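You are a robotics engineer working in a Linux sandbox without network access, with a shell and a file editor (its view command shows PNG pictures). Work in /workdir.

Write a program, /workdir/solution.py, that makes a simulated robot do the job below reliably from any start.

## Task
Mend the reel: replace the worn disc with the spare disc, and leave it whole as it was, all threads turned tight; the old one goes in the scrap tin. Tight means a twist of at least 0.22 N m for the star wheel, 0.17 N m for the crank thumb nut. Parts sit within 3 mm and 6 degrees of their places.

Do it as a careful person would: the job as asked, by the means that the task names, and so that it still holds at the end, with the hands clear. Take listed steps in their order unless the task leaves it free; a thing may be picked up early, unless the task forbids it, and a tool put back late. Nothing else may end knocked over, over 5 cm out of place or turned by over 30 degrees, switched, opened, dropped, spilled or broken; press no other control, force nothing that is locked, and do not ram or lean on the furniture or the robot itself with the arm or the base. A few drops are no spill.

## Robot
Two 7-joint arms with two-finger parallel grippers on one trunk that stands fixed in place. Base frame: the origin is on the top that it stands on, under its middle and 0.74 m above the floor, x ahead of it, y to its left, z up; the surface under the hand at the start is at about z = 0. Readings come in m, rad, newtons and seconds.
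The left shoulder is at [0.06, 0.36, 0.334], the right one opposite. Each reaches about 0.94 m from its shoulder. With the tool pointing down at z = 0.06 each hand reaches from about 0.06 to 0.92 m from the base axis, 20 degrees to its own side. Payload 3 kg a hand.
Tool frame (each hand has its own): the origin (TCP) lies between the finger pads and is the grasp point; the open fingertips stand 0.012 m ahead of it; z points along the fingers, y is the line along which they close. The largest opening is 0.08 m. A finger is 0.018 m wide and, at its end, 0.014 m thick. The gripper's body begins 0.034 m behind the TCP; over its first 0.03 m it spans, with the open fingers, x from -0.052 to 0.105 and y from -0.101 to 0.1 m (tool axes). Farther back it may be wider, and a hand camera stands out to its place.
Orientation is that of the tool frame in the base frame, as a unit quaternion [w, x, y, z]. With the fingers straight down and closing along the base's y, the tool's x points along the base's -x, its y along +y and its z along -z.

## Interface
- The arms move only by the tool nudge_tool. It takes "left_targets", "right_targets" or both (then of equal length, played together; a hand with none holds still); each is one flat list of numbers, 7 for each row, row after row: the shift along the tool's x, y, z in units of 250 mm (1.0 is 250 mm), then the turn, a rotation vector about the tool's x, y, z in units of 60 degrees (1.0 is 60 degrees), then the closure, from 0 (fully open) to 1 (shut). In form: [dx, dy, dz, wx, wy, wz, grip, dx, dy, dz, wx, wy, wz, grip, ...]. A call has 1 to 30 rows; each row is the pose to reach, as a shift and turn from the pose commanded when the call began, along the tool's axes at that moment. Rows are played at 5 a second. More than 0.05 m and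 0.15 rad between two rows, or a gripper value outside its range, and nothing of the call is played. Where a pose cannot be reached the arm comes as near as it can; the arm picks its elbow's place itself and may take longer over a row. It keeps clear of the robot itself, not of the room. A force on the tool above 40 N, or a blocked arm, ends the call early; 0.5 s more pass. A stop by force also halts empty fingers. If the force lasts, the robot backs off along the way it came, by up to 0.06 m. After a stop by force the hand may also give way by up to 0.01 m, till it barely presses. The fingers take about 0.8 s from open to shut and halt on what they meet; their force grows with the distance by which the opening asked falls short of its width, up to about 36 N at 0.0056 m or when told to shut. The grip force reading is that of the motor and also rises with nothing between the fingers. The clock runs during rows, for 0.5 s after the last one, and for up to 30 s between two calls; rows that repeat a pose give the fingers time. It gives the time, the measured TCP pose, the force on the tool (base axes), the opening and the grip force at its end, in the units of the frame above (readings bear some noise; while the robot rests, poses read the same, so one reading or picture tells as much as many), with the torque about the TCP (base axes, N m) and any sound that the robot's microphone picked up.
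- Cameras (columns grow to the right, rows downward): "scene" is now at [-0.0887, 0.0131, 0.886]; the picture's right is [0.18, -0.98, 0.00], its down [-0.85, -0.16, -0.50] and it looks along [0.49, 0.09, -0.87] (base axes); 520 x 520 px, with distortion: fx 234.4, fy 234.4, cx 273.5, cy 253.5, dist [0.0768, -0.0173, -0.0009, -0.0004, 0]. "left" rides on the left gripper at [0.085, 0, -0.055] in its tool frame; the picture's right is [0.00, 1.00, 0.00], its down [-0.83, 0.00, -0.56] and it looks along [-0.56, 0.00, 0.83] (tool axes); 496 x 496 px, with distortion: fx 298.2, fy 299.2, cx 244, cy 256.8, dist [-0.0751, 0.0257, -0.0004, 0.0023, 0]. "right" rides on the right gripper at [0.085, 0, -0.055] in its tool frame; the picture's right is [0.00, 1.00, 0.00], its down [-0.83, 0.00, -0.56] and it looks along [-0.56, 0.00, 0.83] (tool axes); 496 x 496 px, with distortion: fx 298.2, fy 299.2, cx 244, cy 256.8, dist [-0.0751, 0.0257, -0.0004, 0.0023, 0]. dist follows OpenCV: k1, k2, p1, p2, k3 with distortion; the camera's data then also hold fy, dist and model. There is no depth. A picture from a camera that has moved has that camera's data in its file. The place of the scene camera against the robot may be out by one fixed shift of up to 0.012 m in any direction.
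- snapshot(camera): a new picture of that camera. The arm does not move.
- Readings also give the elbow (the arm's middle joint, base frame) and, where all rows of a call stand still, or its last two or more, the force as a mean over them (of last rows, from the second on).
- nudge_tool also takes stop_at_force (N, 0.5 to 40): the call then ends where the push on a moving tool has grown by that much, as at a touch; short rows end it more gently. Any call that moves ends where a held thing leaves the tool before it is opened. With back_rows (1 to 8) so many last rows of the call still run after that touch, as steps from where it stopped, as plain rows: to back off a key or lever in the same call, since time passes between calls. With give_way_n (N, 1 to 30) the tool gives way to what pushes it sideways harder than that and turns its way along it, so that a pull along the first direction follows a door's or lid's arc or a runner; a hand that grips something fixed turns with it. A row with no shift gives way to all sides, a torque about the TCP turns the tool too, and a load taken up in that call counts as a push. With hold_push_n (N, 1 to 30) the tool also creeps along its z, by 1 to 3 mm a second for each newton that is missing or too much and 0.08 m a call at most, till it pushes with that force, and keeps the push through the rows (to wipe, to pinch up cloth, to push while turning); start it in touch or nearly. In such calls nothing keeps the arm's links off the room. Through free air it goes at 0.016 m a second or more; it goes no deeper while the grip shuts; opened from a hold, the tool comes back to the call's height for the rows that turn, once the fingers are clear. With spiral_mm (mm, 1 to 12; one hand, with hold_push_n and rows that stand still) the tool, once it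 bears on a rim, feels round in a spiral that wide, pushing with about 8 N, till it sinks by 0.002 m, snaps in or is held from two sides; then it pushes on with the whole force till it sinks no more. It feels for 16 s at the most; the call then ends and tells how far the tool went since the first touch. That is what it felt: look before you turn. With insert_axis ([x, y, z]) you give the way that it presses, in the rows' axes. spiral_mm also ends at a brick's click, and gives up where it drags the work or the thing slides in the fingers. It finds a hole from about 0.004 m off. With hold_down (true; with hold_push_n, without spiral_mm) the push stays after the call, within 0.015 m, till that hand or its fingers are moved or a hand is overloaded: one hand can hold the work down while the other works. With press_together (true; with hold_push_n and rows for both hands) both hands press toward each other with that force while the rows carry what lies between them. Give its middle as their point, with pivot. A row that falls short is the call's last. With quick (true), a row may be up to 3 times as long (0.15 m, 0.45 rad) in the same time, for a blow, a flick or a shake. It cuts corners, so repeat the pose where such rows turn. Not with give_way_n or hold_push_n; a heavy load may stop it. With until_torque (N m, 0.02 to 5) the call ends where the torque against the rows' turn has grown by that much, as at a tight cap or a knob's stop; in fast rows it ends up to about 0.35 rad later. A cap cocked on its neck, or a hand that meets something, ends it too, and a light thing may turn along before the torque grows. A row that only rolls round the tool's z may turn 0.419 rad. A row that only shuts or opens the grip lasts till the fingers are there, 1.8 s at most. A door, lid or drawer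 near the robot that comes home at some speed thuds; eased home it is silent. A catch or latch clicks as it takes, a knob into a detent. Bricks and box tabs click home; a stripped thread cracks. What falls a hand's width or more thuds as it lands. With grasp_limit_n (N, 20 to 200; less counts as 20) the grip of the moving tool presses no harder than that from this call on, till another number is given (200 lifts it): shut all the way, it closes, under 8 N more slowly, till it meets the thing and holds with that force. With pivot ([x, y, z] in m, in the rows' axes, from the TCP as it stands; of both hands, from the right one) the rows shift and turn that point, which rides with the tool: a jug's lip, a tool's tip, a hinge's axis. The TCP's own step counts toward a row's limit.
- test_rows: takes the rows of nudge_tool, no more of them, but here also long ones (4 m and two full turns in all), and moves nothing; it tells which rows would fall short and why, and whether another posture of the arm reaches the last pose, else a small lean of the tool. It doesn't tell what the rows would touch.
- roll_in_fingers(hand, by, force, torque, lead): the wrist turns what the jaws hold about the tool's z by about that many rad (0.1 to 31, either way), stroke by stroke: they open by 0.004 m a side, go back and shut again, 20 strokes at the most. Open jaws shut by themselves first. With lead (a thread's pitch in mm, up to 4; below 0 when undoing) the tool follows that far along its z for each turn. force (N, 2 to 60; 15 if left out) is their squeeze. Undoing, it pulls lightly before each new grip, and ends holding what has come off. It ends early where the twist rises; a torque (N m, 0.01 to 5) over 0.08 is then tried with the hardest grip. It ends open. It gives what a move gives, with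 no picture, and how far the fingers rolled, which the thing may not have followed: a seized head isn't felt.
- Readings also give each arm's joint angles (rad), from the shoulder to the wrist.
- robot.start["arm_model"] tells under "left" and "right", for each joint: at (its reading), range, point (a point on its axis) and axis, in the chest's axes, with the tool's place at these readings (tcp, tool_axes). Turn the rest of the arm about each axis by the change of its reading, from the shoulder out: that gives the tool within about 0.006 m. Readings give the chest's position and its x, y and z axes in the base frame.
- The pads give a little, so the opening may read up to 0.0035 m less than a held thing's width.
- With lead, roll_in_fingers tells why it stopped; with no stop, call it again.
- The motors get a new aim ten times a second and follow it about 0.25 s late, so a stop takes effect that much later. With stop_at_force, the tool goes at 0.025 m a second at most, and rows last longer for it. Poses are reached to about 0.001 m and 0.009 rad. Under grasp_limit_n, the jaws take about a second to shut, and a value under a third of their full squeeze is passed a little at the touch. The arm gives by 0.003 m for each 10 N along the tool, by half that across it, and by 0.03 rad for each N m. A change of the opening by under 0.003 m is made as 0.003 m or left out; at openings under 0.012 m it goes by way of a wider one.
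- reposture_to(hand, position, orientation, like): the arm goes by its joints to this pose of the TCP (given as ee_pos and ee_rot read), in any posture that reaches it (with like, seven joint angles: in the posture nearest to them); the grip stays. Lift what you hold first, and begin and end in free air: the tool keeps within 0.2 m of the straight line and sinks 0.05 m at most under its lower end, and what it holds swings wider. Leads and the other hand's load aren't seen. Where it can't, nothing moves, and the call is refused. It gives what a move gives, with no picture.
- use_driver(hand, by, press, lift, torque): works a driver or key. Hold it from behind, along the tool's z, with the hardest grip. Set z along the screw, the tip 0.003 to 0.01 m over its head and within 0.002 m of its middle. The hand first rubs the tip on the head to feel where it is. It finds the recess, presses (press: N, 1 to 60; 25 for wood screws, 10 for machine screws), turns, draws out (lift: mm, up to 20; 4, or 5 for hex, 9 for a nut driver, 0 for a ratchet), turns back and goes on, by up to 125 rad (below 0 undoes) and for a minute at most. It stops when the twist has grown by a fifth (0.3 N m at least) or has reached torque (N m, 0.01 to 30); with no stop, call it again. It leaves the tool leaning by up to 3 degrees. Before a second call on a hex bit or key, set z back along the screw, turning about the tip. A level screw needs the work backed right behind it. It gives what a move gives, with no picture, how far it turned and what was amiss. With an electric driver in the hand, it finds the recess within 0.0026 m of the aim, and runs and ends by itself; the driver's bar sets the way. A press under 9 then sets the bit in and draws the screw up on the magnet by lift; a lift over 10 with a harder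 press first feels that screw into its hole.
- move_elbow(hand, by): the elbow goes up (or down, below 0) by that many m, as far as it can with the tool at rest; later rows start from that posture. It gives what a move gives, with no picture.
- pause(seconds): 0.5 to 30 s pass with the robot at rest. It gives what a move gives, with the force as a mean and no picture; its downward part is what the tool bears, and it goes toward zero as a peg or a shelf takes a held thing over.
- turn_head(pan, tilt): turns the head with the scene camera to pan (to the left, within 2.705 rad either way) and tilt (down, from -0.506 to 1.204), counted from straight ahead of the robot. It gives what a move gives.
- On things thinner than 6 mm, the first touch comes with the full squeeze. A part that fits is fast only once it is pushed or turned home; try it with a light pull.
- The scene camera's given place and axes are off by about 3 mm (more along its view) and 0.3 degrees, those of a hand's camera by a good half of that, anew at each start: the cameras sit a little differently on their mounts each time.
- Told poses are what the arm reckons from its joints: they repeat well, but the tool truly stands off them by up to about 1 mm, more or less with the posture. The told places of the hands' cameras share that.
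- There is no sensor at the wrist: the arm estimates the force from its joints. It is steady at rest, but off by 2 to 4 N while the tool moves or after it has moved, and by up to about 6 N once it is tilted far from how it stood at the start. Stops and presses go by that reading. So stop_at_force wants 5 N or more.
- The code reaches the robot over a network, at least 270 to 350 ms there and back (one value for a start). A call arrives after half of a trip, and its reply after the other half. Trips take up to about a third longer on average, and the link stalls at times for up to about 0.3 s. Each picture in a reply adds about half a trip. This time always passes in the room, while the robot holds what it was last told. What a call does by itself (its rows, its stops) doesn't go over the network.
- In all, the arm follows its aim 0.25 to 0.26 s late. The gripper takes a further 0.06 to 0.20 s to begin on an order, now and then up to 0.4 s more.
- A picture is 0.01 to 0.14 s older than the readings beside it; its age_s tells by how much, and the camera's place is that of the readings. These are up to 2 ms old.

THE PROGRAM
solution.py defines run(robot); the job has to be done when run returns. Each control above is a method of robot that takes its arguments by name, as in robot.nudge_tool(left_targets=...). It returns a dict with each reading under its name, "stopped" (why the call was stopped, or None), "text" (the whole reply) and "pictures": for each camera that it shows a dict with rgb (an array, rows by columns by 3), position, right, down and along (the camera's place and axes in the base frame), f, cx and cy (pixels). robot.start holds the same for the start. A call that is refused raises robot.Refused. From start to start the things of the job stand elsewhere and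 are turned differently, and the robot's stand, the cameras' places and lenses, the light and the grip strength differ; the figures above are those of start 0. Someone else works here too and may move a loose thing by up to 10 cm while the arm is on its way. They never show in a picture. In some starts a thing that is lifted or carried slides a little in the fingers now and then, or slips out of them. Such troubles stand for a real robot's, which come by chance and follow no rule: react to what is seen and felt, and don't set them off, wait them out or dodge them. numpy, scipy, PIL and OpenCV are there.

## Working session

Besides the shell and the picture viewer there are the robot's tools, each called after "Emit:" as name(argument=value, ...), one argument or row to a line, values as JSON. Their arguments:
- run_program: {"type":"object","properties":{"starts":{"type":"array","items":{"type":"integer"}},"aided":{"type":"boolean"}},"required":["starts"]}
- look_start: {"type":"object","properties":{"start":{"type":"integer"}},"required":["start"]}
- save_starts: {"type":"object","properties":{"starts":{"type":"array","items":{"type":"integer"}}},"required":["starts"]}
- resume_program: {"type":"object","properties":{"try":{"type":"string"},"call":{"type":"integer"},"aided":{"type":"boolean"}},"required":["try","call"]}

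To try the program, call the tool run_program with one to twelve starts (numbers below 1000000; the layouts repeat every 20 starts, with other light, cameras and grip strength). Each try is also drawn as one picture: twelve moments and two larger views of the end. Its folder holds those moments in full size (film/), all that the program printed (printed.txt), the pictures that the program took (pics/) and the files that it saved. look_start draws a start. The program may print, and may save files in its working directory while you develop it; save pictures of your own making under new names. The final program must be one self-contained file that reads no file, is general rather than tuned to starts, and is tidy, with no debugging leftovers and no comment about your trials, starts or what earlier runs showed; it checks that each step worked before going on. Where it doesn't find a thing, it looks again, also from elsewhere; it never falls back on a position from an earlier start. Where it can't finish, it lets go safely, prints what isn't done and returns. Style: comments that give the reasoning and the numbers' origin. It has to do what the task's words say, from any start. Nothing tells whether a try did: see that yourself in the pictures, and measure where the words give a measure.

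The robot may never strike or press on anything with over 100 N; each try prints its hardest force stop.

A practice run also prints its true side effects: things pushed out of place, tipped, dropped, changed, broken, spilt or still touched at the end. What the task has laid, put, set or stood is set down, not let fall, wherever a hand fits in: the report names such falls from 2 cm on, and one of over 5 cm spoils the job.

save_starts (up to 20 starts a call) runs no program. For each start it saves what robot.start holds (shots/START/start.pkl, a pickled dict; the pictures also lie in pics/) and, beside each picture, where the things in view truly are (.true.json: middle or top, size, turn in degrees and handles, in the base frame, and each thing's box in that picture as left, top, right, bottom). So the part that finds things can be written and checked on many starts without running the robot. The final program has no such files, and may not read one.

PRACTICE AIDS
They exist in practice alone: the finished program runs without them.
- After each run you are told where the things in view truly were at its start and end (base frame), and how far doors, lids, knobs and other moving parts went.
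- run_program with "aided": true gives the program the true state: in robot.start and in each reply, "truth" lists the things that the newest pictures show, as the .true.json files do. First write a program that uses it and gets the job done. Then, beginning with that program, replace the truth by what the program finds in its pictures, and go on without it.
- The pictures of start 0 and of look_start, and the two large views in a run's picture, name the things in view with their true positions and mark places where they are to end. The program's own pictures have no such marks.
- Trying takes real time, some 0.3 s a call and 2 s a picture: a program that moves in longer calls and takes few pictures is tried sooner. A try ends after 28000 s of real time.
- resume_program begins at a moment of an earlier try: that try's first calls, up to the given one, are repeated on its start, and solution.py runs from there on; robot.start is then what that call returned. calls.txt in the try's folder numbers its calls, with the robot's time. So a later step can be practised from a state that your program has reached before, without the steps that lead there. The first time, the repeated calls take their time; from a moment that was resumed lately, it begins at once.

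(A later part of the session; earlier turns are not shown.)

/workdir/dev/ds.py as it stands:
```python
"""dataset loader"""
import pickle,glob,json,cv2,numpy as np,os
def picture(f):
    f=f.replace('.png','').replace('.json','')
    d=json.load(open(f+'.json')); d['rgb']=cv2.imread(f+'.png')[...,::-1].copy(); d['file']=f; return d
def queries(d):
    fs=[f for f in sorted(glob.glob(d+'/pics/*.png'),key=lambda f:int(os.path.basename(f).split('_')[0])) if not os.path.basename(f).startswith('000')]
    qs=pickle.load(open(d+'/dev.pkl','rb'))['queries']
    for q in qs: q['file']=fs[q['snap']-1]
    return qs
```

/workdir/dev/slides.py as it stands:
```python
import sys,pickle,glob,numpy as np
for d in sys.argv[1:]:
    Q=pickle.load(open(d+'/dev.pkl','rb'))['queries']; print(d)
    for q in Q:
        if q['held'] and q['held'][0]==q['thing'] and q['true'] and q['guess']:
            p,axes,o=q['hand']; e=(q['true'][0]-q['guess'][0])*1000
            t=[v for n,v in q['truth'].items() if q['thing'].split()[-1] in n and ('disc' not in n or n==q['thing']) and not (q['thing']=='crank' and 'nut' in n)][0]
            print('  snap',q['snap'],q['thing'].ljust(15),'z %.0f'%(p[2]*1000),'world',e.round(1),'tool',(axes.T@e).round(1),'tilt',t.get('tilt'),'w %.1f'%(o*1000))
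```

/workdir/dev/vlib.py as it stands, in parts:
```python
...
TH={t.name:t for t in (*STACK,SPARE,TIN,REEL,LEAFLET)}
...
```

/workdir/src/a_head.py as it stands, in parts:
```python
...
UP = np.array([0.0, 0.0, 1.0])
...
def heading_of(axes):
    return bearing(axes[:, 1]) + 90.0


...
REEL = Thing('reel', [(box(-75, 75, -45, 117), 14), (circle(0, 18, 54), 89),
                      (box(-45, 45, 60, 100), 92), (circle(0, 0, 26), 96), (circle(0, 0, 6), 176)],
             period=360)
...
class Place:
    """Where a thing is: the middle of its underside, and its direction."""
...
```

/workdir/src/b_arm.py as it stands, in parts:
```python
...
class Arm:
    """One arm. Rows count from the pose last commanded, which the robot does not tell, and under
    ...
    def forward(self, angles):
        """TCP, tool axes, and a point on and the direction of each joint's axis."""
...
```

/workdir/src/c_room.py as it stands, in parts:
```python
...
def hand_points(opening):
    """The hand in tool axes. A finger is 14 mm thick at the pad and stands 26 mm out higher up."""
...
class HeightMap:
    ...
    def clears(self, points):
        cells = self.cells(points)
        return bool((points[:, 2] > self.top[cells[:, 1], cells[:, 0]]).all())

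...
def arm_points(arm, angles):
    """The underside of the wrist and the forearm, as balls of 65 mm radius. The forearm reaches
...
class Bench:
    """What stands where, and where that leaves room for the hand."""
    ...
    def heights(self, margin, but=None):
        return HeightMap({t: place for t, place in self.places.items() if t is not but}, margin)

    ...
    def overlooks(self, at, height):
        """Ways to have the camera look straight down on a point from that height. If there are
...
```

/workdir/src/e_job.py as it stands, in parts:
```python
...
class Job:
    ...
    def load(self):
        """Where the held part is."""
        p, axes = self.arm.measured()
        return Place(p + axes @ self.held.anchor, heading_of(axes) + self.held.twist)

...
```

```bash
cd /workdir/dev && python slides.py ../data/0* | awk '{print}' | head -150; cat ../data/031_start45/trace.txt; cat ../data/031_start45/printed.txt
```

```text
../data/029_start18
  snap 9 thumb nut       z 205 world [-0.2 -0.2  0. ] tool [ 0.   0.3 -0. ] tilt 0 w 24.1
  snap 12 crank           z 204 world [-0.3 -0.8 -0.1] tool [0.8 0.3 0.1] tilt 0 w 21.8
  snap 16 star wheel      z 204 world [ 0.1 -0.3 -0.5] tool [0.1 0.3 0.5] tilt 0 w 45.6
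  snap 19 sleeve          z 206 world [-0.3 -0.6 -0.8] tool [-0.6  0.3  0.8] tilt 0 w 17.3
  snap 22 cover           z 240 world [-0.2 -0.  -0.2] tool [-0.1  0.2  0.2] tilt 0 w 54.6
  snap 25 pressure plate  z 229 world [-1.1 -1.8  0.3] tool [1.7 0.6 1.2] tilt 0 w 41.7
  snap 28 worn disc       z 206 world [-0.5 -1.3 -0.3] tool [0.8 0.1 1.2] tilt 0 w 41.7
  snap 33 worn disc       z 17 world [-0.3  0.   0. ] tool [0.3 0.  0.1] tilt 0 w 43.7
  snap 38 worn disc       z 17 world [-1.1  1.   0. ] tool [1.3 0.  0.7] tilt 0 w 41.8
  snap 47 spare disc      z 16 world [-0.2 -0.6  0. ] tool [-0.4 -0.3 -0.4] tilt 0 w 44.0
  snap 48 spare disc      z 206 world [-0.5 -0.4 -0.1] tool [0.3 0.3 0.4] tilt 0 w 44.0
  snap 53 pressure plate  z 17 world [-0.2 -0.3  0. ] tool [0.2 0.2 0.2] tilt 0 w 41.7
  snap 54 pressure plate  z 207 world [0.  0.3 0.5] tool [ 0.1  0.1 -0.6] tilt 0 w 41.7
  snap 59 cover           z 18 world [-0.2  0.   0. ] tool [-0.   0.2 -0. ] tilt 0 w 54.2
  snap 60 cover           z 208 world [-0.4 -0.4 -0.4] tool [0.  0.3 0.6] tilt 0 w 54.2
  snap 65 sleeve          z 15 world [-0.2 -0.3  0. ] tool [0.2 0.3 0. ] tilt 0 w 17.0
  snap 66 sleeve          z 205 world [-0.3  0.4  0.2] tool [-0.1  0.5 -0.2] tilt 0 w 17.0
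  snap 71 star wheel      z 14 world [0.1 0.1 0. ] tool [0.1 0.1 0. ] tilt 0 w 45.6
  snap 72 star wheel      z 204 world [-0.  -0.   0.3] tool [-0.  -0.  -0.3] tilt 0 w 45.6
  snap 77 crank           z 14 world [-0.5  0.3  0. ] tool [-0.5 -0.3 -0. ] tilt 0 w 21.8
  snap 78 crank           z 204 world [ 0.1 -1.3  0.1] tool [ 1.3 -0.1 -0.1] tilt 0 w 21.8
  snap 83 thumb nut       z 15 world [-0.8  0.   0. ] tool [ 0.   0.8 -0. ] tilt 0 w 24.0
  snap 84 thumb nut       z 206 world [-0.7 -0.6 -0.3] tool [0.  0.9 0.3] tilt 0 w 24.0
../data/029_start29
  snap 9 thumb nut       z 206 world [0.  0.2 0.4] tool [-0.2 -0.1 -0.4] tilt 0 w 23.8
  snap 18 crank           z 203 world [0.2 0.  0.1] tool [ 0.  -0.2 -0.1] tilt 0 w 21.6
  snap 22 star wheel      z 204 world [-0.3  0.9 -0. ] tool [ 0.8 -0.5  0. ] tilt 0 w 45.4
  snap 25 sleeve          z 205 world [-0.3 -0.4 -0.2] tool [ 0.3 -0.4  0.2] tilt 0 w 17.3
  snap 28 cover           z 220 world [-0.1  0.   0.3] tool [ 0.3 -0.  -0.2] tilt 0 w 53.6
  snap 31 pressure plate  z 238 world [-1.7  0.3  0. ] tool [ 1.2 -0.1  1.2] tilt 0 w 41.4
  snap 34 worn disc       z 246 world [-1.7  0.1  0.2] tool [ 1.3 -0.4  1. ] tilt 0 w 41.8
  snap 43 spare disc      z 17 world [0.2 0.1 0. ] tool [-0.2 -0.1  0. ] tilt 0 w 44.3
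  snap 48 spare disc      z 16 world [ 1.3 -1.3  0. ] tool [-1.3  0.1 -1.3] tilt 0 w 45.0
  snap 49 spare disc      z 206 world [-1.1  0.7  0.1] tool [1.  0.3 0.8] tilt 0 w 45.0
  snap 54 pressure plate  z 16 world [ 0.1  0.2 -0. ] tool [0.1 0.2 0.1] tilt 0 w 43.6
  snap 55 pressure plate  z 206 world [-1.5  0.6 -0.3] tool [0.9 0.2 1.3] tilt 1 w 41.8
  snap 68 pressure plate  z 17 world [ 1.  -0.3  0. ] tool [-0.7  0.  -0.7] tilt 0 w 41.4
  snap 69 pressure plate  z 207 world [-1.   0.7  0.9] tool [1.4 0.7 0.1] tilt 0 w 41.4
  snap 74 cover           z 17 world [-0.1  1.1  0. ] tool [0.7 0.3 0.7] tilt 0 w 54.4
  snap 75 cover           z 208 world [-1.2  0.3 -0.4] tool [ 0.6 -0.1  1.1] tilt 0 w 54.0
  snap 80 sleeve          z 15 world [-0.2 -0.1  0. ] tool [ 0.1 -0.2  0. ] tilt 0 w 16.2
  snap 81 sleeve          z 205 world [0.5 0.2 0.3] tool [-0.5 -0.  -0.3] tilt 0 w 16.2
  snap 86 star wheel      z 13 world [-0.4 -0.1  0. ] tool [ 0.3 -0.2 -0. ] tilt 0 w 45.4
  snap 87 star wheel      z 204 world [-0.5  0.  -0.1] tool [-0.3 -0.3  0.1] tilt 0 w 45.4
  snap 92 crank           z 13 world [0.  0.1 0. ] tool [0.  0.1 0. ] tilt 0 w 21.6
  snap 93 crank           z 203 world [-0.3  0.4  0.4] tool [-0.4  0.3 -0.4] tilt 0 w 21.6
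  snap 98 thumb nut       z 15 world [0.1 0.1 0. ] tool [-0.1 -0.1  0. ] tilt 0 w 23.8
  snap 99 thumb nut       z 205 world [ 0.3  0.1 -0.2] tool [ 0.1 -0.4  0.2] tilt 0 w 23.8
../data/029_start34
  snap 10 thumb nut       z 205 world [-0.   0.5  0.1] tool [ 0.2 -0.4 -0.1] tilt 0 w 23.9
  snap 13 crank           z 204 world [0.7 0.  0.3] tool [ 0.7  0.  -0.3] tilt 0 w 21.6
  snap 17 star wheel      z 205 world [ 1.2  0.2 -0.7] tool [1.2 0.2 0.7] tilt 0 w 45.4
  snap 20 sleeve          z 205 world [-0.3  0.5 -0.2] tool [0.2 0.5 0.2] tilt 0 w 16.2
  snap 23 cover           z 220 world [ 0.3  0.7 -0.5] tool [-0.5 -0.7  0.2] tilt 0 w 54.2
  snap 26 pressure plate  z 206 world [ 0.5 -0.2  0.4] tool [ 0.6 -0.2  0.1] tilt 0 w 44.7
  snap 29 worn disc       z 206 world [0.2 0.8 0. ] tool [-0.3 -0.7 -0.3] tilt 0 w 44.7
  snap 34 worn disc       z 16 world [ 0.8 -0.4  0. ] tool [-0.6  0.6 -0.3] tilt 0 w 44.1
  snap 43 spare disc      z 16 world [ 0.9 -0.2  0. ] tool [-0.1  0.9 -0.1] tilt 0 w 44.7
  snap 44 spare disc      z 206 world [0.4 0.3 0. ] tool [-0.1  0.5 -0.1] tilt 0 w 44.7
  snap 49 pressure plate  z 16 world [ 0.9 -0.1  0. ] tool [-0.6  0.5 -0.6] tilt 0 w 44.7
  snap 50 pressure plate  z 206 world [0.4 0.5 0.1] tool [ 0.  -0.7 -0.1] tilt 0 w 44.7
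  snap 55 cover           z 17 world [-0.2  0.8  0. ] tool [-0.6 -0.4 -0.6] tilt 0 w 54.2
  snap 56 cover           z 207 world [ 1.2 -0.1  1. ] tool [ 1.3 -0.7 -0.1] tilt 0 w 54.2
  snap 61 sleeve          z 15 world [0.1 0.  0. ] tool [-0.1  0.  -0. ] tilt 0 w 16.2
  snap 62 sleeve          z 205 world [ 1.4 -0.   0.1] tool [ 1.4  0.  -0.1] tilt 0 w 16.2
  snap 67 star wheel      z 13 world [-0.1  0.1  0. ] tool [0.  0.2 0. ] tilt 0 w 45.6
  snap 68 star wheel      z 203 world [0.8 1.2 0.4] tool [ 1.  -1.  -0.4] tilt 1 w 45.4
  snap 73 crank           z 14 world [ 0.4  0.7 -0. ] tool [ 0.1 -0.8  0. ] tilt 0 w 21.4
  snap 74 crank           z 203 world [ 0.3  0.6 -0.7] tool [ 0.3 -0.6  0.7] tilt 0 w 21.4
  snap 79 thumb nut       z 15 world [0.1 0.3 0. ] tool [-0.3  0.1  0. ] tilt 0 w 23.9
  snap 80 thumb nut       z 205 world [0.8 0.7 0.2] tool [ 1.1 -0.1 -0.2] tilt 0 w 23.9
../data/029_start7
  snap 10 thumb nut       z 205 world [0.2 0.  0.1] tool [ 0.1 -0.1 -0.1] tilt 0 w 24.2
  snap 13 crank           z 203 world [-0.1 -0.2  0.5] tool [ 0.2  0.1 -0.5] tilt 0 w 21.7
  snap 17 star wheel      z 204 world [ 0.   0.1 -0.2] tool [ 0.  -0.1  0.2] tilt 0 w 45.6
  snap 20 sleeve          z 205 world [-0.7  0.5 -0.1] tool [-0.4 -0.8  0.1] tilt 0 w 16.4
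  snap 23 cover           z 207 world [-0.1  0.1  0.3] tool [ 0.1  0.  -0.3] tilt 0 w 53.9
  snap 26 pressure plate  z 239 world [-0.4 -0.7 -0.1] tool [0.2 0.6 0.4] tilt 0 w 41.5
  snap 29 worn disc       z 243 world [ 0.4 -0.3 -0.3] tool [ 0.1 -0.2  0.6] tilt 0 w 41.5
  snap 38 spare disc      z 16 world [1.4 0.2 0. ] tool [ 1.  -0.1  1. ] tilt 0 w 41.5
  snap 39 spare disc      z 206 world [-0.1 -0.3  0.2] tool [0.3 0.2 0. ] tilt 0 w 41.5
  snap 44 pressure plate  z 16 world [-0.2 -0.4  0. ] tool [-0.2 -0.3 -0.2] tilt 0 w 41.5
  snap 45 pressure plate  z 206 world [ 0.1 -0.1 -0.1] tool [-0.  -0.   0.1] tilt 0 w 41.5
  snap 50 cover           z 17 world [-0.7 -0.2  0. ] tool [0.4 0.5 0.4] tilt 0 w 54.2
  snap 51 cover           z 207 world [-0.2 -0.  -0.2] tool [-0.2  0.2  0.1] tilt 0 w 54.2
  snap 56 sleeve          z 16 world [-0.3  0.1  0. ] tool [-0.2 -0.2  0. ] tilt 0 w 16.7
  snap 57 sleeve          z 206 world [-0.7 -0.3 -0.1] tool [-0.8 -0.1  0.1] tilt 0 w 16.7
  snap 62 star wheel      z 13 world [ 0.  -0.2  0. ] tool [ 0.1 -0.1  0. ] tilt 0 w 45.6
  snap 63 star wheel      z 204 world [ 0.2  0.1 -0.6] tool [0.2 0.  0.6] tilt 0 w 45.6
  snap 68 crank           z 14 world [-0.1 -0.   0. ] tool [-0.1  0.   0. ] tilt 0 w 21.7
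  snap 69 crank           z 204 world [-0.4  0.6 -0.1] tool [-0.6  0.4  0.1] tilt 1 w 21.7
  snap 74 thumb nut       z 15 world [ 0.  -0.2  0. ] tool [-0.  -0.2  0. ] tilt 0 w 23.6
  snap 75 thumb nut       z 205 world [-0.1  0.1  0.2] tool [-0.1  0.1 -0.2] tilt 0 w 23.6
../data/031_start40
  snap 10 thumb nut       z 205 world [0.5 0.5 0.6] tool [-0.1 -0.6 -0.6] tilt 0 w 23.9
  snap 12 crank           z 204 world [ 0.4 -0.   0.1] tool [ 0.  -0.4 -0.1] tilt 0 w 21.6
  snap 15 star wheel      z 204 world [0.2 0.6 0.3] tool [ 0.2 -0.6 -0.3] tilt 0 w 45.5
  snap 17 sleeve          z 205 world [ 1.3  0.4 -0.7] tool [ 1.4 -0.1  0.7] tilt 1 w 16.1
  snap 19 cover           z 217 world [ 0.2 -0.4 -0.1] tool [0.3 0.  0.4] tilt 0 w 54.1
  snap 21 pressure plate  z 206 world [ 0.   0.  -0.4] tool [-0.3 -0.   0.3] tilt 1 w 41.6
  snap 23 worn disc       z 244 world [ 0.9 -0.1  0.1] tool [ 0.4 -0.7  0.3] tilt 1 w 41.6
  snap 30 spare disc      z 16 world [-1.3  0.2  0. ] tool [0.9 0.2 0.9] tilt 0 w 41.6
  snap 31 spare disc      z 206 world [ 0.7 -0.9  0.1] tool [ 0.8 -0.2  0.7] tilt 0 w 41.6
  snap 35 pressure plate  z 16 world [-2.6 -2.2  0. ] tool [ 2.4 -0.6  2.4] tilt 0 w 41.6
  snap 36 pressure plate  z 206 world [ 1.3 -0.9 -0.1] tool [ 0.9 -0.7  1.1] tilt 1 w 41.6
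  snap 40 cover           z 17 world [-0.2  0.5 -0. ] tool [0.2 0.4 0.2] tilt 0 w 54.1
  snap 41 cover           z 207 world [0.2 0.2 0.3] tool [ 0.1 -0.3 -0.3] tilt 0 w 54.1
  snap 45 sleeve          z 15 world [ 1.3 -0.5  0. ] tool [ 1.4 -0.2 -0. ] tilt 0 w 16.9
  snap 46 sleeve          z 205 world [0.7 0.9 0.3] tool [ 1.1 -0.4 -0.3] tilt 0 w 16.9
  snap 50 star wheel      z 14 world [ 0.9  0.8 -0. ] tool [0.3 1.2 0. ] tilt 0 w 45.5
  snap 51 star wheel      z 203 world [1.1 0.2 0.5] tool [ 1.   0.4 -0.5] tilt 0 w 45.5
  snap 55 crank           z 14 world [0.4 1.  0. ] tool [-1.  -0.6 -0. ] tilt 0 w 21.6
  snap 56 crank           z 204 world [0.8 0.2 0.1] tool [-0.2 -0.8 -0.1] tilt 0 w 21.6
  snap 61 thumb nut       z 16 world [-0.5  1.   0. ] tool [-0.5 -1.  -0. ] tilt 0 w 23.9
  snap 62 thumb nut       z 205 world [-0.   0.2  0.1] tool [-0.2 -0.1 -0.1] tilt 0 w 23.9
../data/031_start41
  snap 10 thumb nut       z 206 world [-0.6  0.2 -0.4] tool [-0.4 -0.5  0.4] tilt 0 w 24.1
  snap 12 crank           z 204 world [ 0.6 -0.  -0.1] tool [0.6 0.  0.1] tilt 0 w 21.7
  snap 15 star wheel      z 203 world [-0.2 -0.1 -0.3] tool [-0.3  0.   0.3] tilt 0 w 45.5
  snap 17 sleeve          z 206 world [-0.1  0.3 -0.9] tool [-0.1  0.3  0.9] tilt 0 w 16.6
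  snap 19 cover           z 220 world [-0.1 -0.2 -0.8] tool [-0.5  0.2  0.6] tilt 0 w 54.3
  snap 21 pressure plate  z 206 world [-0.4  0.3  0.2] tool [-0.2  0.1 -0.5] tilt 0 w 44.8
  snap 23 worn disc       z 206 world [-0.7  0.6 -0.3] tool [-0.9  0.  -0.4] tilt 0 w 45.0
  snap 27 worn disc       z 17 world [-1.2  0.5  0. ] tool [1.2 0.5 0. ] tilt 0 w 44.1
  snap 34 spare disc      z 16 world [-0.3 -0.3  0. ] tool [-0.1  0.4 -0.1] tilt 0 w 44.9
  snap 35 spare disc      z 206 world [ 0.1  0.3 -0.1] tool [-0.2 -0.3 -0. ] tilt 0 w 41.6
  snap 39 pressure plate  z 16 world [-1.1  1.1  0. ] tool [ 1.1 -0.1  1.1] tilt 0 w 44.0
  snap 46 pressure plate  z 16 world [-0.6  0.3  0. ] tool [ 0.4 -0.3  0.4] tilt 0 w 43.2
  snap 47 pressure plate  z 206 world [-0.4  0.1  0.1] tool [-0.2  0.2 -0.3] tilt 0 w 43.2
  snap 51 cover           z 17 world [-1.3  0.8  0. ] tool [1.1 0.1 1.1] tilt 0 w 54.5
  snap 52 cover           z 207 world [-0.7 -0.4  0.5] tool [ 0.2  0.7 -0.5] tilt 0 w 54.5
  snap 56 sleeve          z 15 world [-0.4 -0.3  0. ] tool [0.5 0.1 0. ] tilt 0 w 16.2
  snap 57 sleeve          z 205 world [-0.3  0.3  0.3] tool [-0.3 -0.3 -0.3] tilt 0 w 16.2
  snap 61 star wheel      z 13 world [-0.5 -0.1 -0. ] tool [ 0.3 -0.4 -0. ] tilt 0 w 45.5
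  snap 62 star wheel      z 203 world [0.1 0.  0.1] tool [ 0.1  0.  -0.1] tilt 0 w 45.5
  snap 66 crank           z 13 world [ 0.6 -0.1  0. ] tool [-0.6 -0.3  0. ] tilt 0 w 21.6
  snap 67 crank           z 203 world [-2.4  0.3 -2.7] tool [-2.5 -0.3  2.7] tilt 0 w 21.3
../data/031_start45
../data/031_start55
  snap 10 thumb nut       z 206 world [-0.1  0.5  0.6] tool [ 0.2 -0.4 -0.6] tilt 0 w 23.9
  snap 12 crank           z 203 world [0.7 0.5 0.1] tool [ 0.7 -0.5 -0.1] tilt 0 w 21.7
  snap 15 star wheel      z 204 world [ 0.   0.5 -0.2] tool [ 0.2 -0.5  0.2] tilt 0 w 45.4
  snap 17 sleeve          z 205 world [0.  0.4 0.3] tool [-0.3 -0.2 -0.3] tilt 0 w 16.1
  snap 19 cover           z 221 world [-0.  -0.1 -0.4] tool [-0.2  0.1  0.3] tilt 0 w 54.1
  snap 21 pressure plate  z 205 world [-0.5  0.8  0.2] tool [-0.5 -0.2 -0.8] tilt 0 w 44.6
  snap 23 worn disc       z 246 world [-0.2  1.   0.3] tool [-0.4 -0.6 -0.8] tilt 1 w 44.8
  snap 30 spare disc      z 16 world [-1.7  1.2  0. ] tool [1.8 0.2 1. ] tilt 0 w 41.8
  snap 34 spare disc      z 17 world [ 1.4 -2.7  0. ] tool [2.1 0.6 2.1] tilt 0 w 41.8
  snap 35 spare disc      z 207 world [ 0.6 -0.6  0. ] tool [0.6 0.1 0.6] tilt 0 w 41.8
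1 t3 survey/survey/move p 509.8 -165.1 379.8 h 180.0 F -0.6 0.0 0.3 Tz 0.02 w 79.9 ff 0.1  
2 survey/survey/look snapshot 1
    anywhere leaflet snap 1 [0.63, 0.33, 0.32] [ 0.33 -0.27] err [10.   2.3  0. ] -0.1 tilt 0
3 t14 look_down/look_from/go_over/swing/swing p 620.2 21.3 526.8 h 0.1 F -1.7 2.3 -0.4 Tz -0.11 w 79.9 ff 0.0 q 0.65 0.10 0.03 1.61 -0.44 0.99 -2.31  
4 find_leaflet/look_down/look_from/go_over/can_reach test_rows every row is in reach
5 survey/find_leaflet/look_down/look_from/look snapshot 2
    find leaflet snap 2 score 0.59 moved [-9.6  0. ] 0.2 err [0.4 2.3 0. ] 0.1 tilt 0
6 t18 look_down/look_from/go_over/swing/swing p 345.0 129.5 386.9 h -60.1 F -1.3 1.1 0.3 Tz -0.05 w 79.9 ff 0.0 q 1.13 0.25 0.09 1.60 -0.47 1.68 -0.83  
7 look_down/look_from/go_over/can_reach test_rows every row is in reach
8 look_down/look_from/look snapshot 3
    anywhere reel snap 3 [0.35, 0.16, 0.15] [-0.21 -0.43] err [3.  1.2 0. ] 0.0 tilt 0
9 t28 find_shaft/look_from/go_over/swing/swing p 355.2 101.2 406.6 h 180.1 F 0.2 0.3 -0.8 Tz -0.11 w 79.9 ff 0.1 q 0.91 0.20 -0.08 1.62 0.44 1.74 0.80  
10 t32 find_shaft/look_from/go_over/swing/swing p 315.2 100.7 340.4 h -0.0 F 0.0 0.8 1.3 Tz -0.06 w 79.9 ff 0.1 q 1.15 -0.15 0.05 2.31 -0.72 0.89 -1.50  
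11 survey/find_shaft/look_from/go_over/can_reach test_rows every row is in reach
12 t34 survey/find_shaft/look_from/move p 315.1 101.1 236.9 h -0.0 F -0.2 2.1 1.6 Tz -0.14 w 79.9 ff 0.0  
13 survey/survey/find_shaft/look_from/look snapshot 4
    find thumb nut snap 4 score 0.33 moved [-3.1  0.3] 0.0 err [-0.1  1.5  0. ] 0.0 tilt 0
    find crank snap 4 score 0.49 moved [ 0.2 -1.9] -90.1 err [0.  0.1 0. ] -0.1 tilt 0
14 t37 look_from/go_over/rise/move p 315.1 100.8 340.4 h -0.0 F -1.0 1.2 -0.4 Tz 0.0 w 79.9 ff 0.0 q 1.11 -0.15 0.09 2.30 -0.72 0.89 -1.51  
15 t40 give_up/get_clear/feel p 315.1 100.9 340.1 h -0.0 F -1.0 1.1 -0.3 Tz 0.01 w 79.9 ff 0.0  
    anywhere leaflet snap 1 [0.63, 0.33, 0.32] [ 0.33 -0.27] err [10.   2.3  0. ] -0.1 tilt 0
    find leaflet snap 2 score 0.59 moved [-9.6  0. ] 0.2 err [0.4 2.3 0. ] 0.1 tilt 0
    anywhere reel snap 3 [0.35, 0.16, 0.15] [-0.21 -0.43] err [3.  1.2 0. ] 0.0 tilt 0
Stopped, as the hand cannot get over the bench. Not in place: worn disc, spare disc, pressure plate, cover, sleeve, star wheel, crank, thumb nut.
END [] calls 15 t 40.3 cpu 15 elbow y -0.347 shaft [355.   101.15] low {'thumb nut': 0.33, 'crank': 0.49}
```

```bash
cd /workdir/dev && cat t_over.py; cat stub.py | head -40; cat vlib.py | head -40; cat plan_test.py
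```

```text
from vlib import *
class R: pass
for i in range(20):
    r=R(); r.start=pickle.load(open(f'/workdir/shots/{i}/start.pkl','rb'))
    T={t['name']:t for f in glob.glob(f'/workdir/shots/{i}/pics/*.true.json') for t in json.load(open(f))['things']}
    arm=Arm(r,'right'); b=Bench(arm); c=T['drag cover']; reel=Place(np.array(c['centre'])*[1,1,0],c['yaw'])
    L=Place(np.array(T['leaflet']['centre'])*[1,1,0],T['leaflet']['yaw']) if 'leaflet' in T else find_anywhere(View(r.start['pictures']['scene']),LEAFLET)
    eye=lambda w,at: ((w.p+w.axes@CAMERA-at)*1e3).round().astype(int)
    w0=b.overlooks(L.at,0.62)
    b.places.update({REEL:reel,LEAFLET:L,**{p:Place(reel.at+p.seat*UP,reel.yaw) for p in STACK}})
    w=b.overlooks(reel.at,0.33); easy=arm.easy_heading(reel.at)
    s=np.array(T['spare disc']['centre'])*[1,1,0]; t=T.get('troll scrap') or T['scrap tin']; t=np.array(t.get('top',t.get('centre')))*[1,1,0]
    print(i,'leaf',eye(w0[0],L.at),'shaft',eye(w[0],reel.at),sorted(int(wrap(heading_of(x.axes)-easy)) for x in w),'spare',eye(b.overlooks(s,0.3)[0],s),'tin',eye(b.overlooks(t,0.3)[0],t))


# ---- dev: truth instead of vision
import pickle, traceback
NAMES = {NUT: 'crank thumb nut', CRANK: 'reel crank', STAR: 'star wheel', SLEEVE: 'spacer sleeve', COVER: 'drag cover', PLATE: 'pressure plate',
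         WORN: 'worn disc', SPARE: 'spare disc', TIN: 'troll scrap', LEAFLET: 'leaflet', REEL: 'drag cover'}
class Dev: truth = {}; known = {}; queries = []; snaps = 0; job = None
def true_place(thing, T):
    t = T.get(NAMES[thing])
    if thing is TIN and not t: t = T.get('scrap tin')
    if thing is REEL and not t: t = T.get('crank thumb nut')
    if not t: return None
    c = np.array(t.get('centre', t.get('top')), float); yaw = t['yaw']
    c -= spin(yaw) @ [{CRANK: 0.0125, STAR: 0.00235}.get(thing, 0), 0, 0]
    c[2] = (t.get('foot_top_z') or [0])[0] if thing not in (REEL, TIN, LEAFLET) else 0
    return Place(c, yaw)
def note(view, thing, guess, reach, turn, kind):
    tp = true_place(thing, view.truth); j = Dev.job
    Dev.queries.append(dict(snap=view.snap, kind=kind, thing=thing.name, guess=guess and (guess.at.copy(), guess.yaw), reach=reach, turn=turn,
        true=tp and (tp.at, tp.yaw), truth=view.truth, hand=getattr(view, 'hand', None), held=j.held and (j.held.part.name, j.held.anchor.copy(), j.held.twist, j.held.tilt),
        places={t.name: (p.at.copy(), p.yaw) for t, p in j.places.items() if p}))
    return tp
class View:
    def __init__(self, picture, shift=0): self.truth = Dev.truth; self.snap = Dev.snaps
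    def hide_hand(self, p, axes, opening): self.hand = (p, axes, opening)
def find(view, thing, guess, reach, turn):
    tp = note(view, thing, guess, reach, turn, 'near') or true_place(thing, Dev.known) and (print('  (not in view)', thing.name) or guess)
    if tp is None or np.abs(tp.at - guess.at)[:2].max() > reach: print('  FIND fails', thing.name, tp, guess); return None
    return Place(np.r_[tp.at[:2], guess.at[2]], guess.yaw + wrap(tp.yaw - guess.yaw, thing.period) if thing.period else guess.yaw)
def find_anywhere(view, thing, others): return note(view, thing, None, None, None, 'any')
def spot_reel(scene): return note(scene, REEL, None, None, None, 'scene').at
def find_leaflet(views, reel):
    return note(views[1], LEAFLET, None, None, None, 'leaflet') or true_place(LEAFLET, Dev.known)
import sys; sys.path.insert(0,'/workdir/dev')
from ds import *
from mont import mont
S='/workdir/src/'
exec(''.join(open(S+f).read()+'\n' for f in ('a_head.py','b_arm.py','c_room.py','d_see.py')),globals())
TH={t.name:t for t in (*STACK,SPARE,TIN,REEL,LEAFLET)}
def view_of(q,shift=np.zeros(3)):
    v=View(picture(q['file']),q['hand'][1]@shift if q['hand'] else 0)
    if q['hand']: v=v.without(b for piece in FINGER for b in on_both_fingers(piece,*q['hand']))
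    return v
def overlay(v,bodies,size=330,text='',margin=12,edges=False):
    pts,_=v.outline(bodies,3); px=v.project(pts); allp=np.clip(v.project(np.vstack(bodies)),0,v.rgb.shape[0]); lo,hi=allp.min(0)-margin,allp.max(0)+margin; c=(lo+hi)/2; k=size/(hi-lo).max()
    M=np.array([[k,0,size/2-k*c[0]],[0,k,size/2-k*c[1]]]); src=(255*(v.rgb[...,::-1]/255.)**0.65).astype(np.uint8)
    if edges: src=np.repeat((255*np.linalg.norm(v.edges,axis=2)).astype(np.uint8)[...,None],3,2)
    src[v.open==0]=src[v.open==0]*0.75+(40,0,0)
    im=cv2.warpAffine(src,M,(size,size),flags=cv2.INTER_CUBIC)
    for p in px*k+M[:,2]: cv2.circle(im,(int(p[0]*16),int(p[1]*16)),14,(0,255,0),-1,cv2.LINE_AA,4)
    cv2.putText(im,text,(2,12),0,0.42,(0,255,255),1); return im
import sys,json,pickle,time
src=''.join(open('/workdir/src/'+f).read() for f in ('a_head.py','b_arm.py','c_room.py'))
exec(src)
class R: pass
LEAF={11:([0.62,0.1,0],-90)}
def layout(s):
    T={}
    for c in ['scene','left','right']:
        for t in json.load(open(f'/workdir/shots/{s}/pics/000_{c}.true.json'))['things']: T[t['name']]=t
    r=R(); r.start=pickle.load(open(f'/workdir/shots/{s}/start.pkl','rb'))
    arm=Arm(r,'right'); b=Bench(arm)
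    P=lambda n: Place(np.r_[T[n].get('centre',T[n].get('top'))[:2],0.0],T[n]['yaw'])
    b.places[REEL]=P('crank thumb nut'); b.places[TIN]=P('troll scrap'); b.places[SPARE]=P('spare disc')
    b.places[LEAFLET]=P('leaflet') if 'leaflet' in T else Place(np.array(LEAF[s][0]),LEAF[s][1])
    for p in STACK: b.places[p]=Place(b.places[REEL].at+p.seat*UP,b.places[REEL].yaw)
    return b
def desc(w,arm):
    if w is None: return 'NONE'
    low=arm.posture(w.p,w.axes); m=min(np.min(low-arm.limits[:,0]),np.min(arm.limits[:,1]-low),np.min(w.angles-arm.limits[:,0]),np.min(arm.limits[:,1]-w.angles))
    return 'p %s h %.0f hover %.2f margin %.2f'%(w.p.round(3),heading_of(w.axes),w.above[2],m)
if __name__=='__main__':
  ims=[]
  for s in map(int,sys.argv[1:]):
    b=layout(s); arm=b.arm; print('==',s); t0=time.time(); ways=[]
    for p in STACK:
        reel=b.places[REEL]
        hs=range(0,360,15) if p is not CRANK else [reel.yaw-b.twist(p)]
        w=next(iter(b.at_reel(p,p.anchor(p.tilt),hs)),None)
        if p in (CRANK,WORN): print(' reel',p.name,desc(w,arm))
        del b.places[p]; held=Held(p,p.anchor(p.tilt),b.twist(p),p.tilt)
        if p is WORN:
            w=next(b.into_tin(held),None); print(' tin',desc(w,arm)); 
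            if w is None:
                w=next(b.into_tin(Held(p,p.anchor(0),0,0)),None); print('   tin upright',desc(w,arm))
                print('   via',desc(next(b.parkings(held,0),None),arm))
        else:
            w=next(b.parkings(held,p.tilt),None); print(' park',p.name,desc(w,arm))
            if w: b.places[p]=Place(w.p+w.axes@held.anchor,heading_of(w.axes)+held.twist); b.places[p].at[2]=0
        ways.append(w)
    w=next(b.grips(SPARE,LEAN),None); print(' spare',desc(w,arm))
    if w is None:
        for tilt in (0,30,15,-12):
            w=next(b.grips(SPARE,tilt),None); print('   spare',tilt,desc(w,arm))
            if w: break
        del b.places[SPARE]
        print('   via',desc(next(b.parkings(Held(SPARE,SPARE.anchor(tilt),0,tilt),LEAN),None),arm))
    ways.append(w)
    print(' look',desc(b.overlooks(b.places[REEL].at,0.48)[0],arm),'| t %.1f'%(time.time()-t0))
    h=b.heights(0).top; im=cv2.applyColorMap(np.clip(h*1500+40,0,255).astype(np.uint8),cv2.COLORMAP_VIRIDIS); im[h<0]=255
    for w in ways[-2:]:
        if w:
            c=b.heights(0).cells(w.p+hand_points(0.06)@w.axes.T); im[c[:,1],c[:,0]]=(0,0,255)
    im=im[170:670,130:680].transpose(1,0,2)[::-1,::-1].copy(); cv2.putText(im,str(s),(5,25),0,1,(0,0,0),2); ims.append(im)
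  sys.path.insert(0,'/workdir/dev'); from mont import mont; mont(ims,'/workdir/pics/m.png',5,0.7)
```

```bash
cd /workdir/dev && cat > d45.py <<'E'
from vlib import *
class R: pass
r=R(); r.start=pickle.load(open('/workdir/shots/5/start.pkl','rb'))
Q=pickle.load(open('/workdir/data/031_start45/dev.pkl','rb'))['queries']
arm=Arm(r,'right'); b=Bench(arm)
b.places.update({TH[n]:Place(a,y) for n,(a,y) in Q[-1]['places'].items()})
print({t.name:(p.at,p.yaw) for t,p in b.places.items()})
now=np.array([1.11,-0.15,0.09,2.30,-0.72,0.89,-1.51])
def why(s,e):
    h,hand=b.heights(0.02),hand_points(0.08); out=''
    for a in np.linspace(s,e,25):
        p,ax=arm.forward(a)[:2]
        out+='H' if not h.clears(p+hand@ax.T-0.015*UP) else 'A' if not h.clears(arm_points(arm,a)) else '.'
    return out
for w in b.overlooks(b.places[REEL].at,0.33): print(round(heading_of(w.axes)),w.above.round(3),why(now,w.angles))
for w in b.overlooks(b.places[REEL].at,0.5): print('hi',round(heading_of(w.axes)),w.above.round(3),why(now,w.angles))
print(arm.forward(now)[2].round(3))
E
python d45.py
```

```text
{'leaflet': (array([0.65042296, 0.02133331, 0.        ]), np.float64(-95.85414518221482)), 'reel': (array([0.355     , 0.10115385, 0.        ]), np.float64(-90.0)), 'thumb nut': (array([0.355     , 0.10115385, 0.169     ]), np.float64(-90.0)), 'crank': (array([0.355     , 0.10115385, 0.161     ]), np.float64(-90.0)), 'star wheel': (array([0.355     , 0.10115385, 0.149     ]), np.float64(-90.0)), 'sleeve': (array([0.355     , 0.10115385, 0.133     ]), np.float64(-90.0)), 'cover': (array([0.355     , 0.10115385, 0.097     ]), np.float64(-90.0)), 'pressure plate': (array([0.355     , 0.10115385, 0.105     ]), np.float64(-90.0)), 'worn disc': (array([0.355     , 0.10115385, 0.096     ]), np.float64(-90.0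))}
180 [0.395 0.101 0.34 ] A........................
270 [0.355 0.141 0.34 ] AA.......................
210 [0.389 0.121 0.34 ] A........................
240 [0.375 0.136 0.34 ] AA.......................
150 [0.389 0.081 0.34 ] A........................
0 [0.315 0.101 0.34 ] AAAAAAAAAAAAAAAAAAAAAAAAA
120 [0.375 0.067 0.34 ] A........................
30 [0.321 0.081 0.34 ] AA.......................
60 [0.335 0.067 0.34 ] AAA......................
hi -60 [0.335 0.136 0.407] AAAAAA...A...............
hi 180 [0.395 0.101 0.407] A........................
hi 270 [0.355 0.141 0.407] AA.......................
hi 210 [0.389 0.121 0.407] A........................
hi 150 [0.389 0.081 0.407] A........................
hi 240 [0.375 0.136 0.407] AA.......................
hi 120 [0.375 0.067 0.407] A........................
[[ 0.06  -0.36   0.334]
 [ 0.06  -0.36   0.334]
 [ 0.039 -0.403  0.646]
 [ 0.069 -0.326  0.659]
 [ 0.203  0.014  0.517]
 [ 0.203  0.014  0.517]
 [ 0.259  0.102  0.426]]
```

```bash
cd /workdir && grep -h REFUSED data/*/trace.txt runs/0[12]*/trace.txt 2>/dev/null | cut -c1-330 | sort | uniq -c | sort -rn | head -20; grep -h "test_rows" data/*/trace.txt | grep -v "every row" | cut -c1-300 | head; grep -n -B2 -A3 REFUSED data/031_start55/trace.txt | cut -c1-220 | head -60
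```

```text
     22 REFUSED reposture_to it found no way there; nothing moved
357-316 t694 fit/get/pick_up/move p 669.3 27.1 57.2 h 149.9 F 1.3 -2.3 2.1 Tz 0.08 w 41.8 ff 40.0  
358-317 t697 set_down/go_over/rise/move p 669.1 26.9 280.5 h 149.9 F 0.7 -0.2 0.9 Tz 0.18 w 41.6 ff 40.1 q 0.43 0.90 0.01 0.84 0.42 1.71 0.96  
359:REFUSED reposture_to it found no way there; nothing moved
360:REFUSED reposture_to it found no way there; nothing moved
361:REFUSED reposture_to it found no way there; nothing moved
362-318 t704 get/set_down/go_over/swing/swing p 397.4 42.0 340.2 h -39.9 F -2.9 1.5 -1.3 Tz -0.11 w 41.6 ff 40.0 q 1.00 -0.02 0.03 2.10 -0.55 1.21 -1.17  
363-319 fit/get/set_down/go_over/can_reach test_rows every row is in reach
364-320 t707 fit/get/set_down/move p 398.3 41.8 61.0 h -40.0 F -2.0 0.9 -1.0 Tz 0.12 w 41.6 ff 40.0  
```

```bash
cd /workdir && grep -n -B3 -A2 "left the tool" data/*/trace.txt runs/0[12][0-8]*/trace.txt 2>/dev/null | cut -c1-260 | head -70; cat data/031_start41/printed.txt | cut -c1-260 | tail -60; ls runs
```

```text
data/029_start29/trace.txt-151-151 <module>/remove/grip_on_reel/look snapshot 11
data/029_start29/trace.txt-152-152 t282 remove/grip_on_reel/<genexpr>/feel p 301.8 149.8 175.0 h -89.8 F 0.2 1.2 1.5 Tz 0.07 w 36.0 ff 0.1  
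data/029_start29/trace.txt-153-153 t284 remove/grip_on_reel/close_on/jaws p 301.7 149.7 175.0 h -89.8 F 0.2 1.3 1.7 Tz 0.08 w 21.6 ff 43.3  
data/029_start29/trace.txt:154:154 t286 remove/lift_off/feel p 302.3 149.7 203.8 h -89.8 F 0.9 0.7 0.3 Tz -0.14 w 0.0 ff 33.5 stopped in row 8 (right hand): the held thing left the tool; the commanded pose is now the measured one 
data/029_start29/trace.txt-155-155 _run_module_as_main/_run_code/<module>/look snapshot 12
data/029_start29/trace.txt-156-156 t288 recover/get_clear/jaws p 302.3 149.7 203.6 h -89.8 F 0.9 0.7 0.3 Tz -0.13 w 36.0 ff 0.1  
--
data/031_start41/trace.txt-412-356 fit/get/pick_up/off_in_grip/look snapshot 39
data/031_start41/trace.txt-413-    find pressure plate snap 39 score 0.65 moved [-0.5 -0.2] 0.0 err [ 0.6 -1.3  0. ] -0.0 tilt 0
data/031_start41/trace.txt-414-357 t792 fit/get/pick_up/move p 541.6 -303.0 56.3 h 129.9 F -0.9 0.2 -0.1 Tz -0.02 w 44.0 ff 34.8  
data/031_start41/trace.txt:415:358 t794 go_to_reel/go_over/rise/move p 540.6 -303.4 185.3 h 129.6 F -1.0 1.3 -0.1 Tz -0.11 w 0.0 ff 14.2 q -0.10 0.34 0.02 2.04 0.53 1.40 0.53 stopped in row 4 (right hand): the held thing left the tool; the commanded pose is no
data/031_start41/trace.txt-416-TROUBLE a part slipped out of the fingers
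data/031_start41/trace.txt-417-359 t796 recover/get_clear/let_go/jaws p 540.7 -303.5 185.2 h 129.6 F -0.9 1.3 0.0 Tz -0.1 w 60.2 ff 0.0  
--
data/031_start41/trace.txt-754-647 search/look_down/look_from/go_over/can_reach test_rows every row is in reach
data/031_start41/trace.txt-755-648 take_stock/search/look_down/look_from/look snapshot 78
data/031_start41/trace.txt-756-    anywhere scrap tin snap 78 [0.38, 0.26, 0.25] [-0.04 -0.42] true [0.703 0.055 0.   ]
data/031_start41/trace.txt:757:649 t1341 look_down/look_from/go_over/swing/swing p 347.4 7.8 385.6 h 226.8 F -1.5 2.0 -0.9 Tz 0.28 w 0.0 ff 24.2 q 0.83 0.11 0.06 1.76 0.04 1.86 0.07 stopped (right hand): the held thing left the tool; the commanded pose is now 
data/031_start41/trace.txt-758-TROUBLE a part slipped out of the fingers
data/031_start41/trace.txt-759-650 t1342 recover/get_clear/let_go/jaws p 351.4 5.4 385.5 h 226.3 F 0.4 -0.1 -0.7 Tz 0.05 w 36.0 ff 0.2  
--
runs/028_start15/trace.txt-369-369 t782 get/pick_up/close_on/jaws p 539.6 -361.0 16.5 h 69.9 F -0.9 1.1 1.4 Tz 0.06 w 44.1 ff 33.8  
runs/028_start15/trace.txt-370-370 fit/get/pick_up/off_in_grip/look snapshot 49
runs/028_start15/trace.txt-371-371 t784 fit/get/pick_up/move p 539.7 -361.1 55.9 h 69.9 F -2.4 1.4 1.1 Tz -0.01 w 44.1 ff 34.3  
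runs/028_start15/trace.txt:372:372 t786 go_to_reel/go_over/rise/move p 538.5 -361.0 221.8 h 69.6 F -2.9 0.2 2.2 Tz 0.09 w 2.9 ff 0.1 q -0.18 -0.02 -0.02 2.48 1.08 0.90 0.93 stopped in row 5 (right hand): the held thing left the tool; the commanded pose is now 
runs/028_start15/trace.txt-373-373 _run_module_as_main/_run_code/<module>/look snapshot 50
runs/028_start15/trace.txt-374-374 t788 recover/get_clear/jaws p 538.4 -361.1 221.4 h 69.7 F -2.9 0.6 2.7 Tz 0.06 w 59.7 ff 0.1  
--
runs/028_start9/trace.txt-336-336 fit/get/pick_up/sight/look snapshot 41
runs/028_start9/trace.txt-337-337 t722 get/pick_up/close_on/jaws p 641.8 -200.8 16.1 h 150.3 F -2.8 0.6 1.1 Tz -0.1 w 44.7 ff 41.3  
runs/028_start9/trace.txt-338-338 fit/get/pick_up/off_in_grip/look snapshot 42
runs/028_start9/trace.txt:339:339 t724 fit/get/pick_up/move p 641.8 -200.7 56.3 h 150.3 F -2.1 1.6 0.0 Tz 0.03 w 24.9 ff 0.2 stopped in row 2 (right hand): the held thing left the tool; the commanded pose is now the measured one 
runs/028_start9/trace.txt-340-340 _run_module_as_main/_run_code/<module>/look snapshot 43
runs/028_start9/trace.txt-341-341 t729 recover/get_clear/feel p 641.9 -200.4 116.6 h 150.3 F -1.2 0.7 0.1 Tz 0.0 w 0.0 ff 28.6  
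    anywhere scrap tin snap 78 [0.38, 0.26, 0.25] [-0.04 -0.42] true [0.703 0.055 0.   ]
Setback: a part slipped out of the fingers
  at 15 fit crank c580 t1177 sp3 call 649
    anywhere scrap tin snap 80 [0.49, 0.32, 0.2] [ 0.11 -0.44] err [-0.8 -1.   0. ] -0.2 tilt None
    anywhere crank snap 82 [0.25, 0.24, 0.22] [-0.16 -0.05] true [ 0.29134732 -0.06588729 -0.002     ]
    anywhere crank snap 83 [0.23, 0.23, 0.21] [-0.11 -0.05] true [ 0.29134732 -0.06588729 -0.002     ]
    anywhere crank snap 84 [0.28, 0.28, 0.25] [-0.16 -0.12] err [451.8  85.9   2. ] -19.8 tilt 94
    find crank snap 85 score 0.20 moved [-5.1 -1.9] 4.0 err [446.7  84.    2. ] -15.8 tilt 94
    anywhere crank snap 86 [0.32, 0.32, 0.27] [-0.21 -0.04] err [-20.8  -2.9   2. ] 177.6 tilt 94
    find crank snap 87 score 0.21 moved [-4.2 -9.7] -2.3 err [-25.  -12.6   2. ] 175.3 tilt 94
    anywhere crank snap 88 [0.28, 0.27, 0.25] [ 0.06 -0.26] true [ 0.29134732 -0.06588729 -0.002     ]
    anywhere crank snap 89 [0.26, 0.26, 0.23] [-0.29  0.02] true [ 0.29134732 -0.06588729 -0.002     ]
    anywhere crank snap 90 [0.26, 0.24, 0.24] [-0.31 -0.09] true [ 0.29134732 -0.06588729 -0.002     ]
    anywhere crank snap 91 [0.3, 0.29, 0.29] [-0.26 -0.04] err [434.4  74.4   2. ] 163.9 tilt 94
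    find crank snap 92 score 0.21 moved [-1.2 -1.1] 1.5 err [433.2  73.3   2. ] 165.4 tilt 94
    anywhere crank snap 93 [0.31, 0.26, 0.26] [ 0.4  -0.45] err [454.8 129.    2. ] -108.8 tilt 94
    find crank snap 94 score 0.21 moved [ 1.3 -2.6] -1.8 err [456.1 126.5   2. ] -110.6 tilt 94
    anywhere crank snap 95 [0.25, 0.23, 0.19] [ 0.25 -0.43] true [ 0.29134732 -0.06588729 -0.002     ]
Setback: the crank is nowhere to be seen
  at 15 fit crank c580 t1177 sp3 call 712
    anywhere crank snap 97 [0.25, 0.25, 0.25] [-0.03 -0.22] true [ 0.29134732 -0.06588729 -0.002     ]
    anywhere crank snap 98 [0.26, 0.26, 0.25] [-0.03 -0.21] true [ 0.29134732 -0.06588729 -0.002     ]
    anywhere crank snap 99 [0.27, 0.26, 0.26] [-0.17 -0.09] true [ 0.29134732 -0.06588729 -0.002     ]
    anywhere crank snap 100 [0.31, 0.27, 0.26] [-0.22 -0.01] err [-19.9  -2.6   2. ] 177.6 tilt 94
    find crank snap 101 score 0.21 moved [ -4.5 -10.3] -4.2 err [-24.4 -12.9   2. ] 173.4 tilt 94
    anywhere crank snap 102 [0.27, 0.26, 0.24] [ 0.06 -0.25] true [ 0.29134732 -0.06588729 -0.002     ]
    anywhere crank snap 103 [0.24, 0.24, 0.24] [-0.23  0.01] true [ 0.29134732 -0.06588729 -0.002     ]
    anywhere crank snap 104 [0.25, 0.25, 0.25] [-0.21 -0.08] true [ 0.29134732 -0.06588729 -0.002     ]
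    anywhere crank snap 105 [0.32, 0.32, 0.3] [-0.16 -0.17] err [395.3 168.9   2. ] -16.1 tilt 94
    find crank snap 106 score 0.17 moved [4.8 3.8] -2.0 err [400.1 172.7   2. ] -18.2 tilt 94
    anywhere crank snap 107 [0.31, 0.24, 0.24] [ 0.4  -0.45] err [455.3 128.5   2. ] -109.4 tilt 94
    find crank snap 108 score 0.19 moved [ 0.6 -1.9] -1.3 err [455.9 126.6   2. ] -110.7 tilt 94
    anywhere crank snap 109 [0.34, 0.3, 0.3] [-0.45  0.01] err [435.9  77.6   2. ] 166.3 tilt 94
    find crank snap 110 score 0.22 moved [ 0.8 -2. ] -0.6 err [436.7  75.6   2. ] 165.6 tilt 94
Setback: the crank is nowhere to be seen
  at 15 fit crank c580 t1177 sp3 call 765
    anywhere crank snap 112 [0.23, 0.22, 0.22] [-0.15  0.01] true [ 0.29134732 -0.06588729 -0.002     ]
    anywhere crank snap 113 [0.28, 0.25, 0.24] [-0.01 -0.23] err [-12.9  13.1   2. ] 1.0 tilt 94
    find crank snap 114 score 0.22 moved [ 4.3 -8.5] -11.5 err [-8.6  4.6  2. ] -10.5 tilt 94
    anywhere crank snap 115 [0.27, 0.26, 0.23] [-0.17 -0.11] true [ 0.29134732 -0.06588729 -0.002     ]
    anywhere crank snap 116 [0.29, 0.27, 0.25] [-0.21 -0.02] err [-19.4  -2.1   2. ] 178.2 tilt 94
    find crank snap 117 score 0.21 moved [ -6.1 -11.3] -3.1 err [-25.5 -13.4   2. ] 175.1 tilt 94
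    anywhere crank snap 118 [0.27, 0.27, 0.27] [ 0.41 -0.44] true [ 0.29134732 -0.06588729 -0.002     ]
    anywhere crank snap 119 [0.3, 0.29, 0.29] [-0.28  0.01] err [242.6 178.9   2. ] 128.5 tilt 94
  recovered 802 {'reel crank': ([0.284, -0.076, 0.011], 94)}
Setback: the hand cannot get at the crank
  at 16 fit crank c802 t1928 sp8 call 803
    find crank snap 121 score 0.06 moved [10.7 19. ] -10.8 err [242.3 199.5   2. ] 113.3 tilt 94
  recovered 810 {'reel crank': ([0.284, -0.076, 0.011], 94)}
Setback: the hand cannot get at the crank
  at 17 fit crank c810 t1937 sp8 call 810
    find crank snap 123 score 0.06 moved [14.7 18. ] -13.2 err [242.3 200.9   2. ] 112.9 tilt 94
    find crank snap 124 score 0.29 moved [ 1.7 -0.7] -0.5 err [229.4 182.2   2. ] 125.6 tilt 94
    anywhere crank snap 125 [0.28, 0.28, 0.25] [ 0.   -0.21] true [ 0.29134732 -0.06588729 -0.002     ]
    anywhere crank snap 126 [0.28, 0.28, 0.22] [-0.16 -0.09] err [457.3  87.2   2. ] -23.6 tilt 94
    find crank snap 127 score 0.20 moved [-9.1 -2.4] 8.0 err [448.2  84.8   2. ] -15.6 tilt 94
    anywhere crank snap 128 [0.29, 0.28, 0.27] [-0.25  0.01] err [299.2 177.5   2. ] -55.4 tilt 94
  recovered 835 {'reel crank': ([0.284, -0.076, 0.011], 94)}
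Stopped, as the hand cannot get at the crank. Not in place: crank, thumb nut.
END ['18 fit crank c835 t2023 sp8'] calls 837 t 2026.5 cpu 525 elbow y -0.4051 shaft [550.36   1.9 ] low {'thumb nut': 0.34, 'crank': 0.24, 'scrap tin': 0.44, 'spare disc': 0.41, 'star wheel': 0.35, 'sleeve': 0.3, 'cover': 0.51, 'pressure plate': 0.54, 'worn d
002_start1
003_start0
004_start0
005_start0
006_start0
007_start0
008_start0
009_start0
010_start0
011_start0
012_start0
013_start0
014_start0
015_start0
016_start0
017_start0
018_start0
019_start0
020_start0
021_start0
022_start0
023_start0
024_start0
025_start0
026_start0
027_start0
028_start1
028_start15
028_start5
028_start9
029_start18
029_start29
029_start34
029_start7
030_start7
031_start40
031_start41
031_start45
031_start55
```

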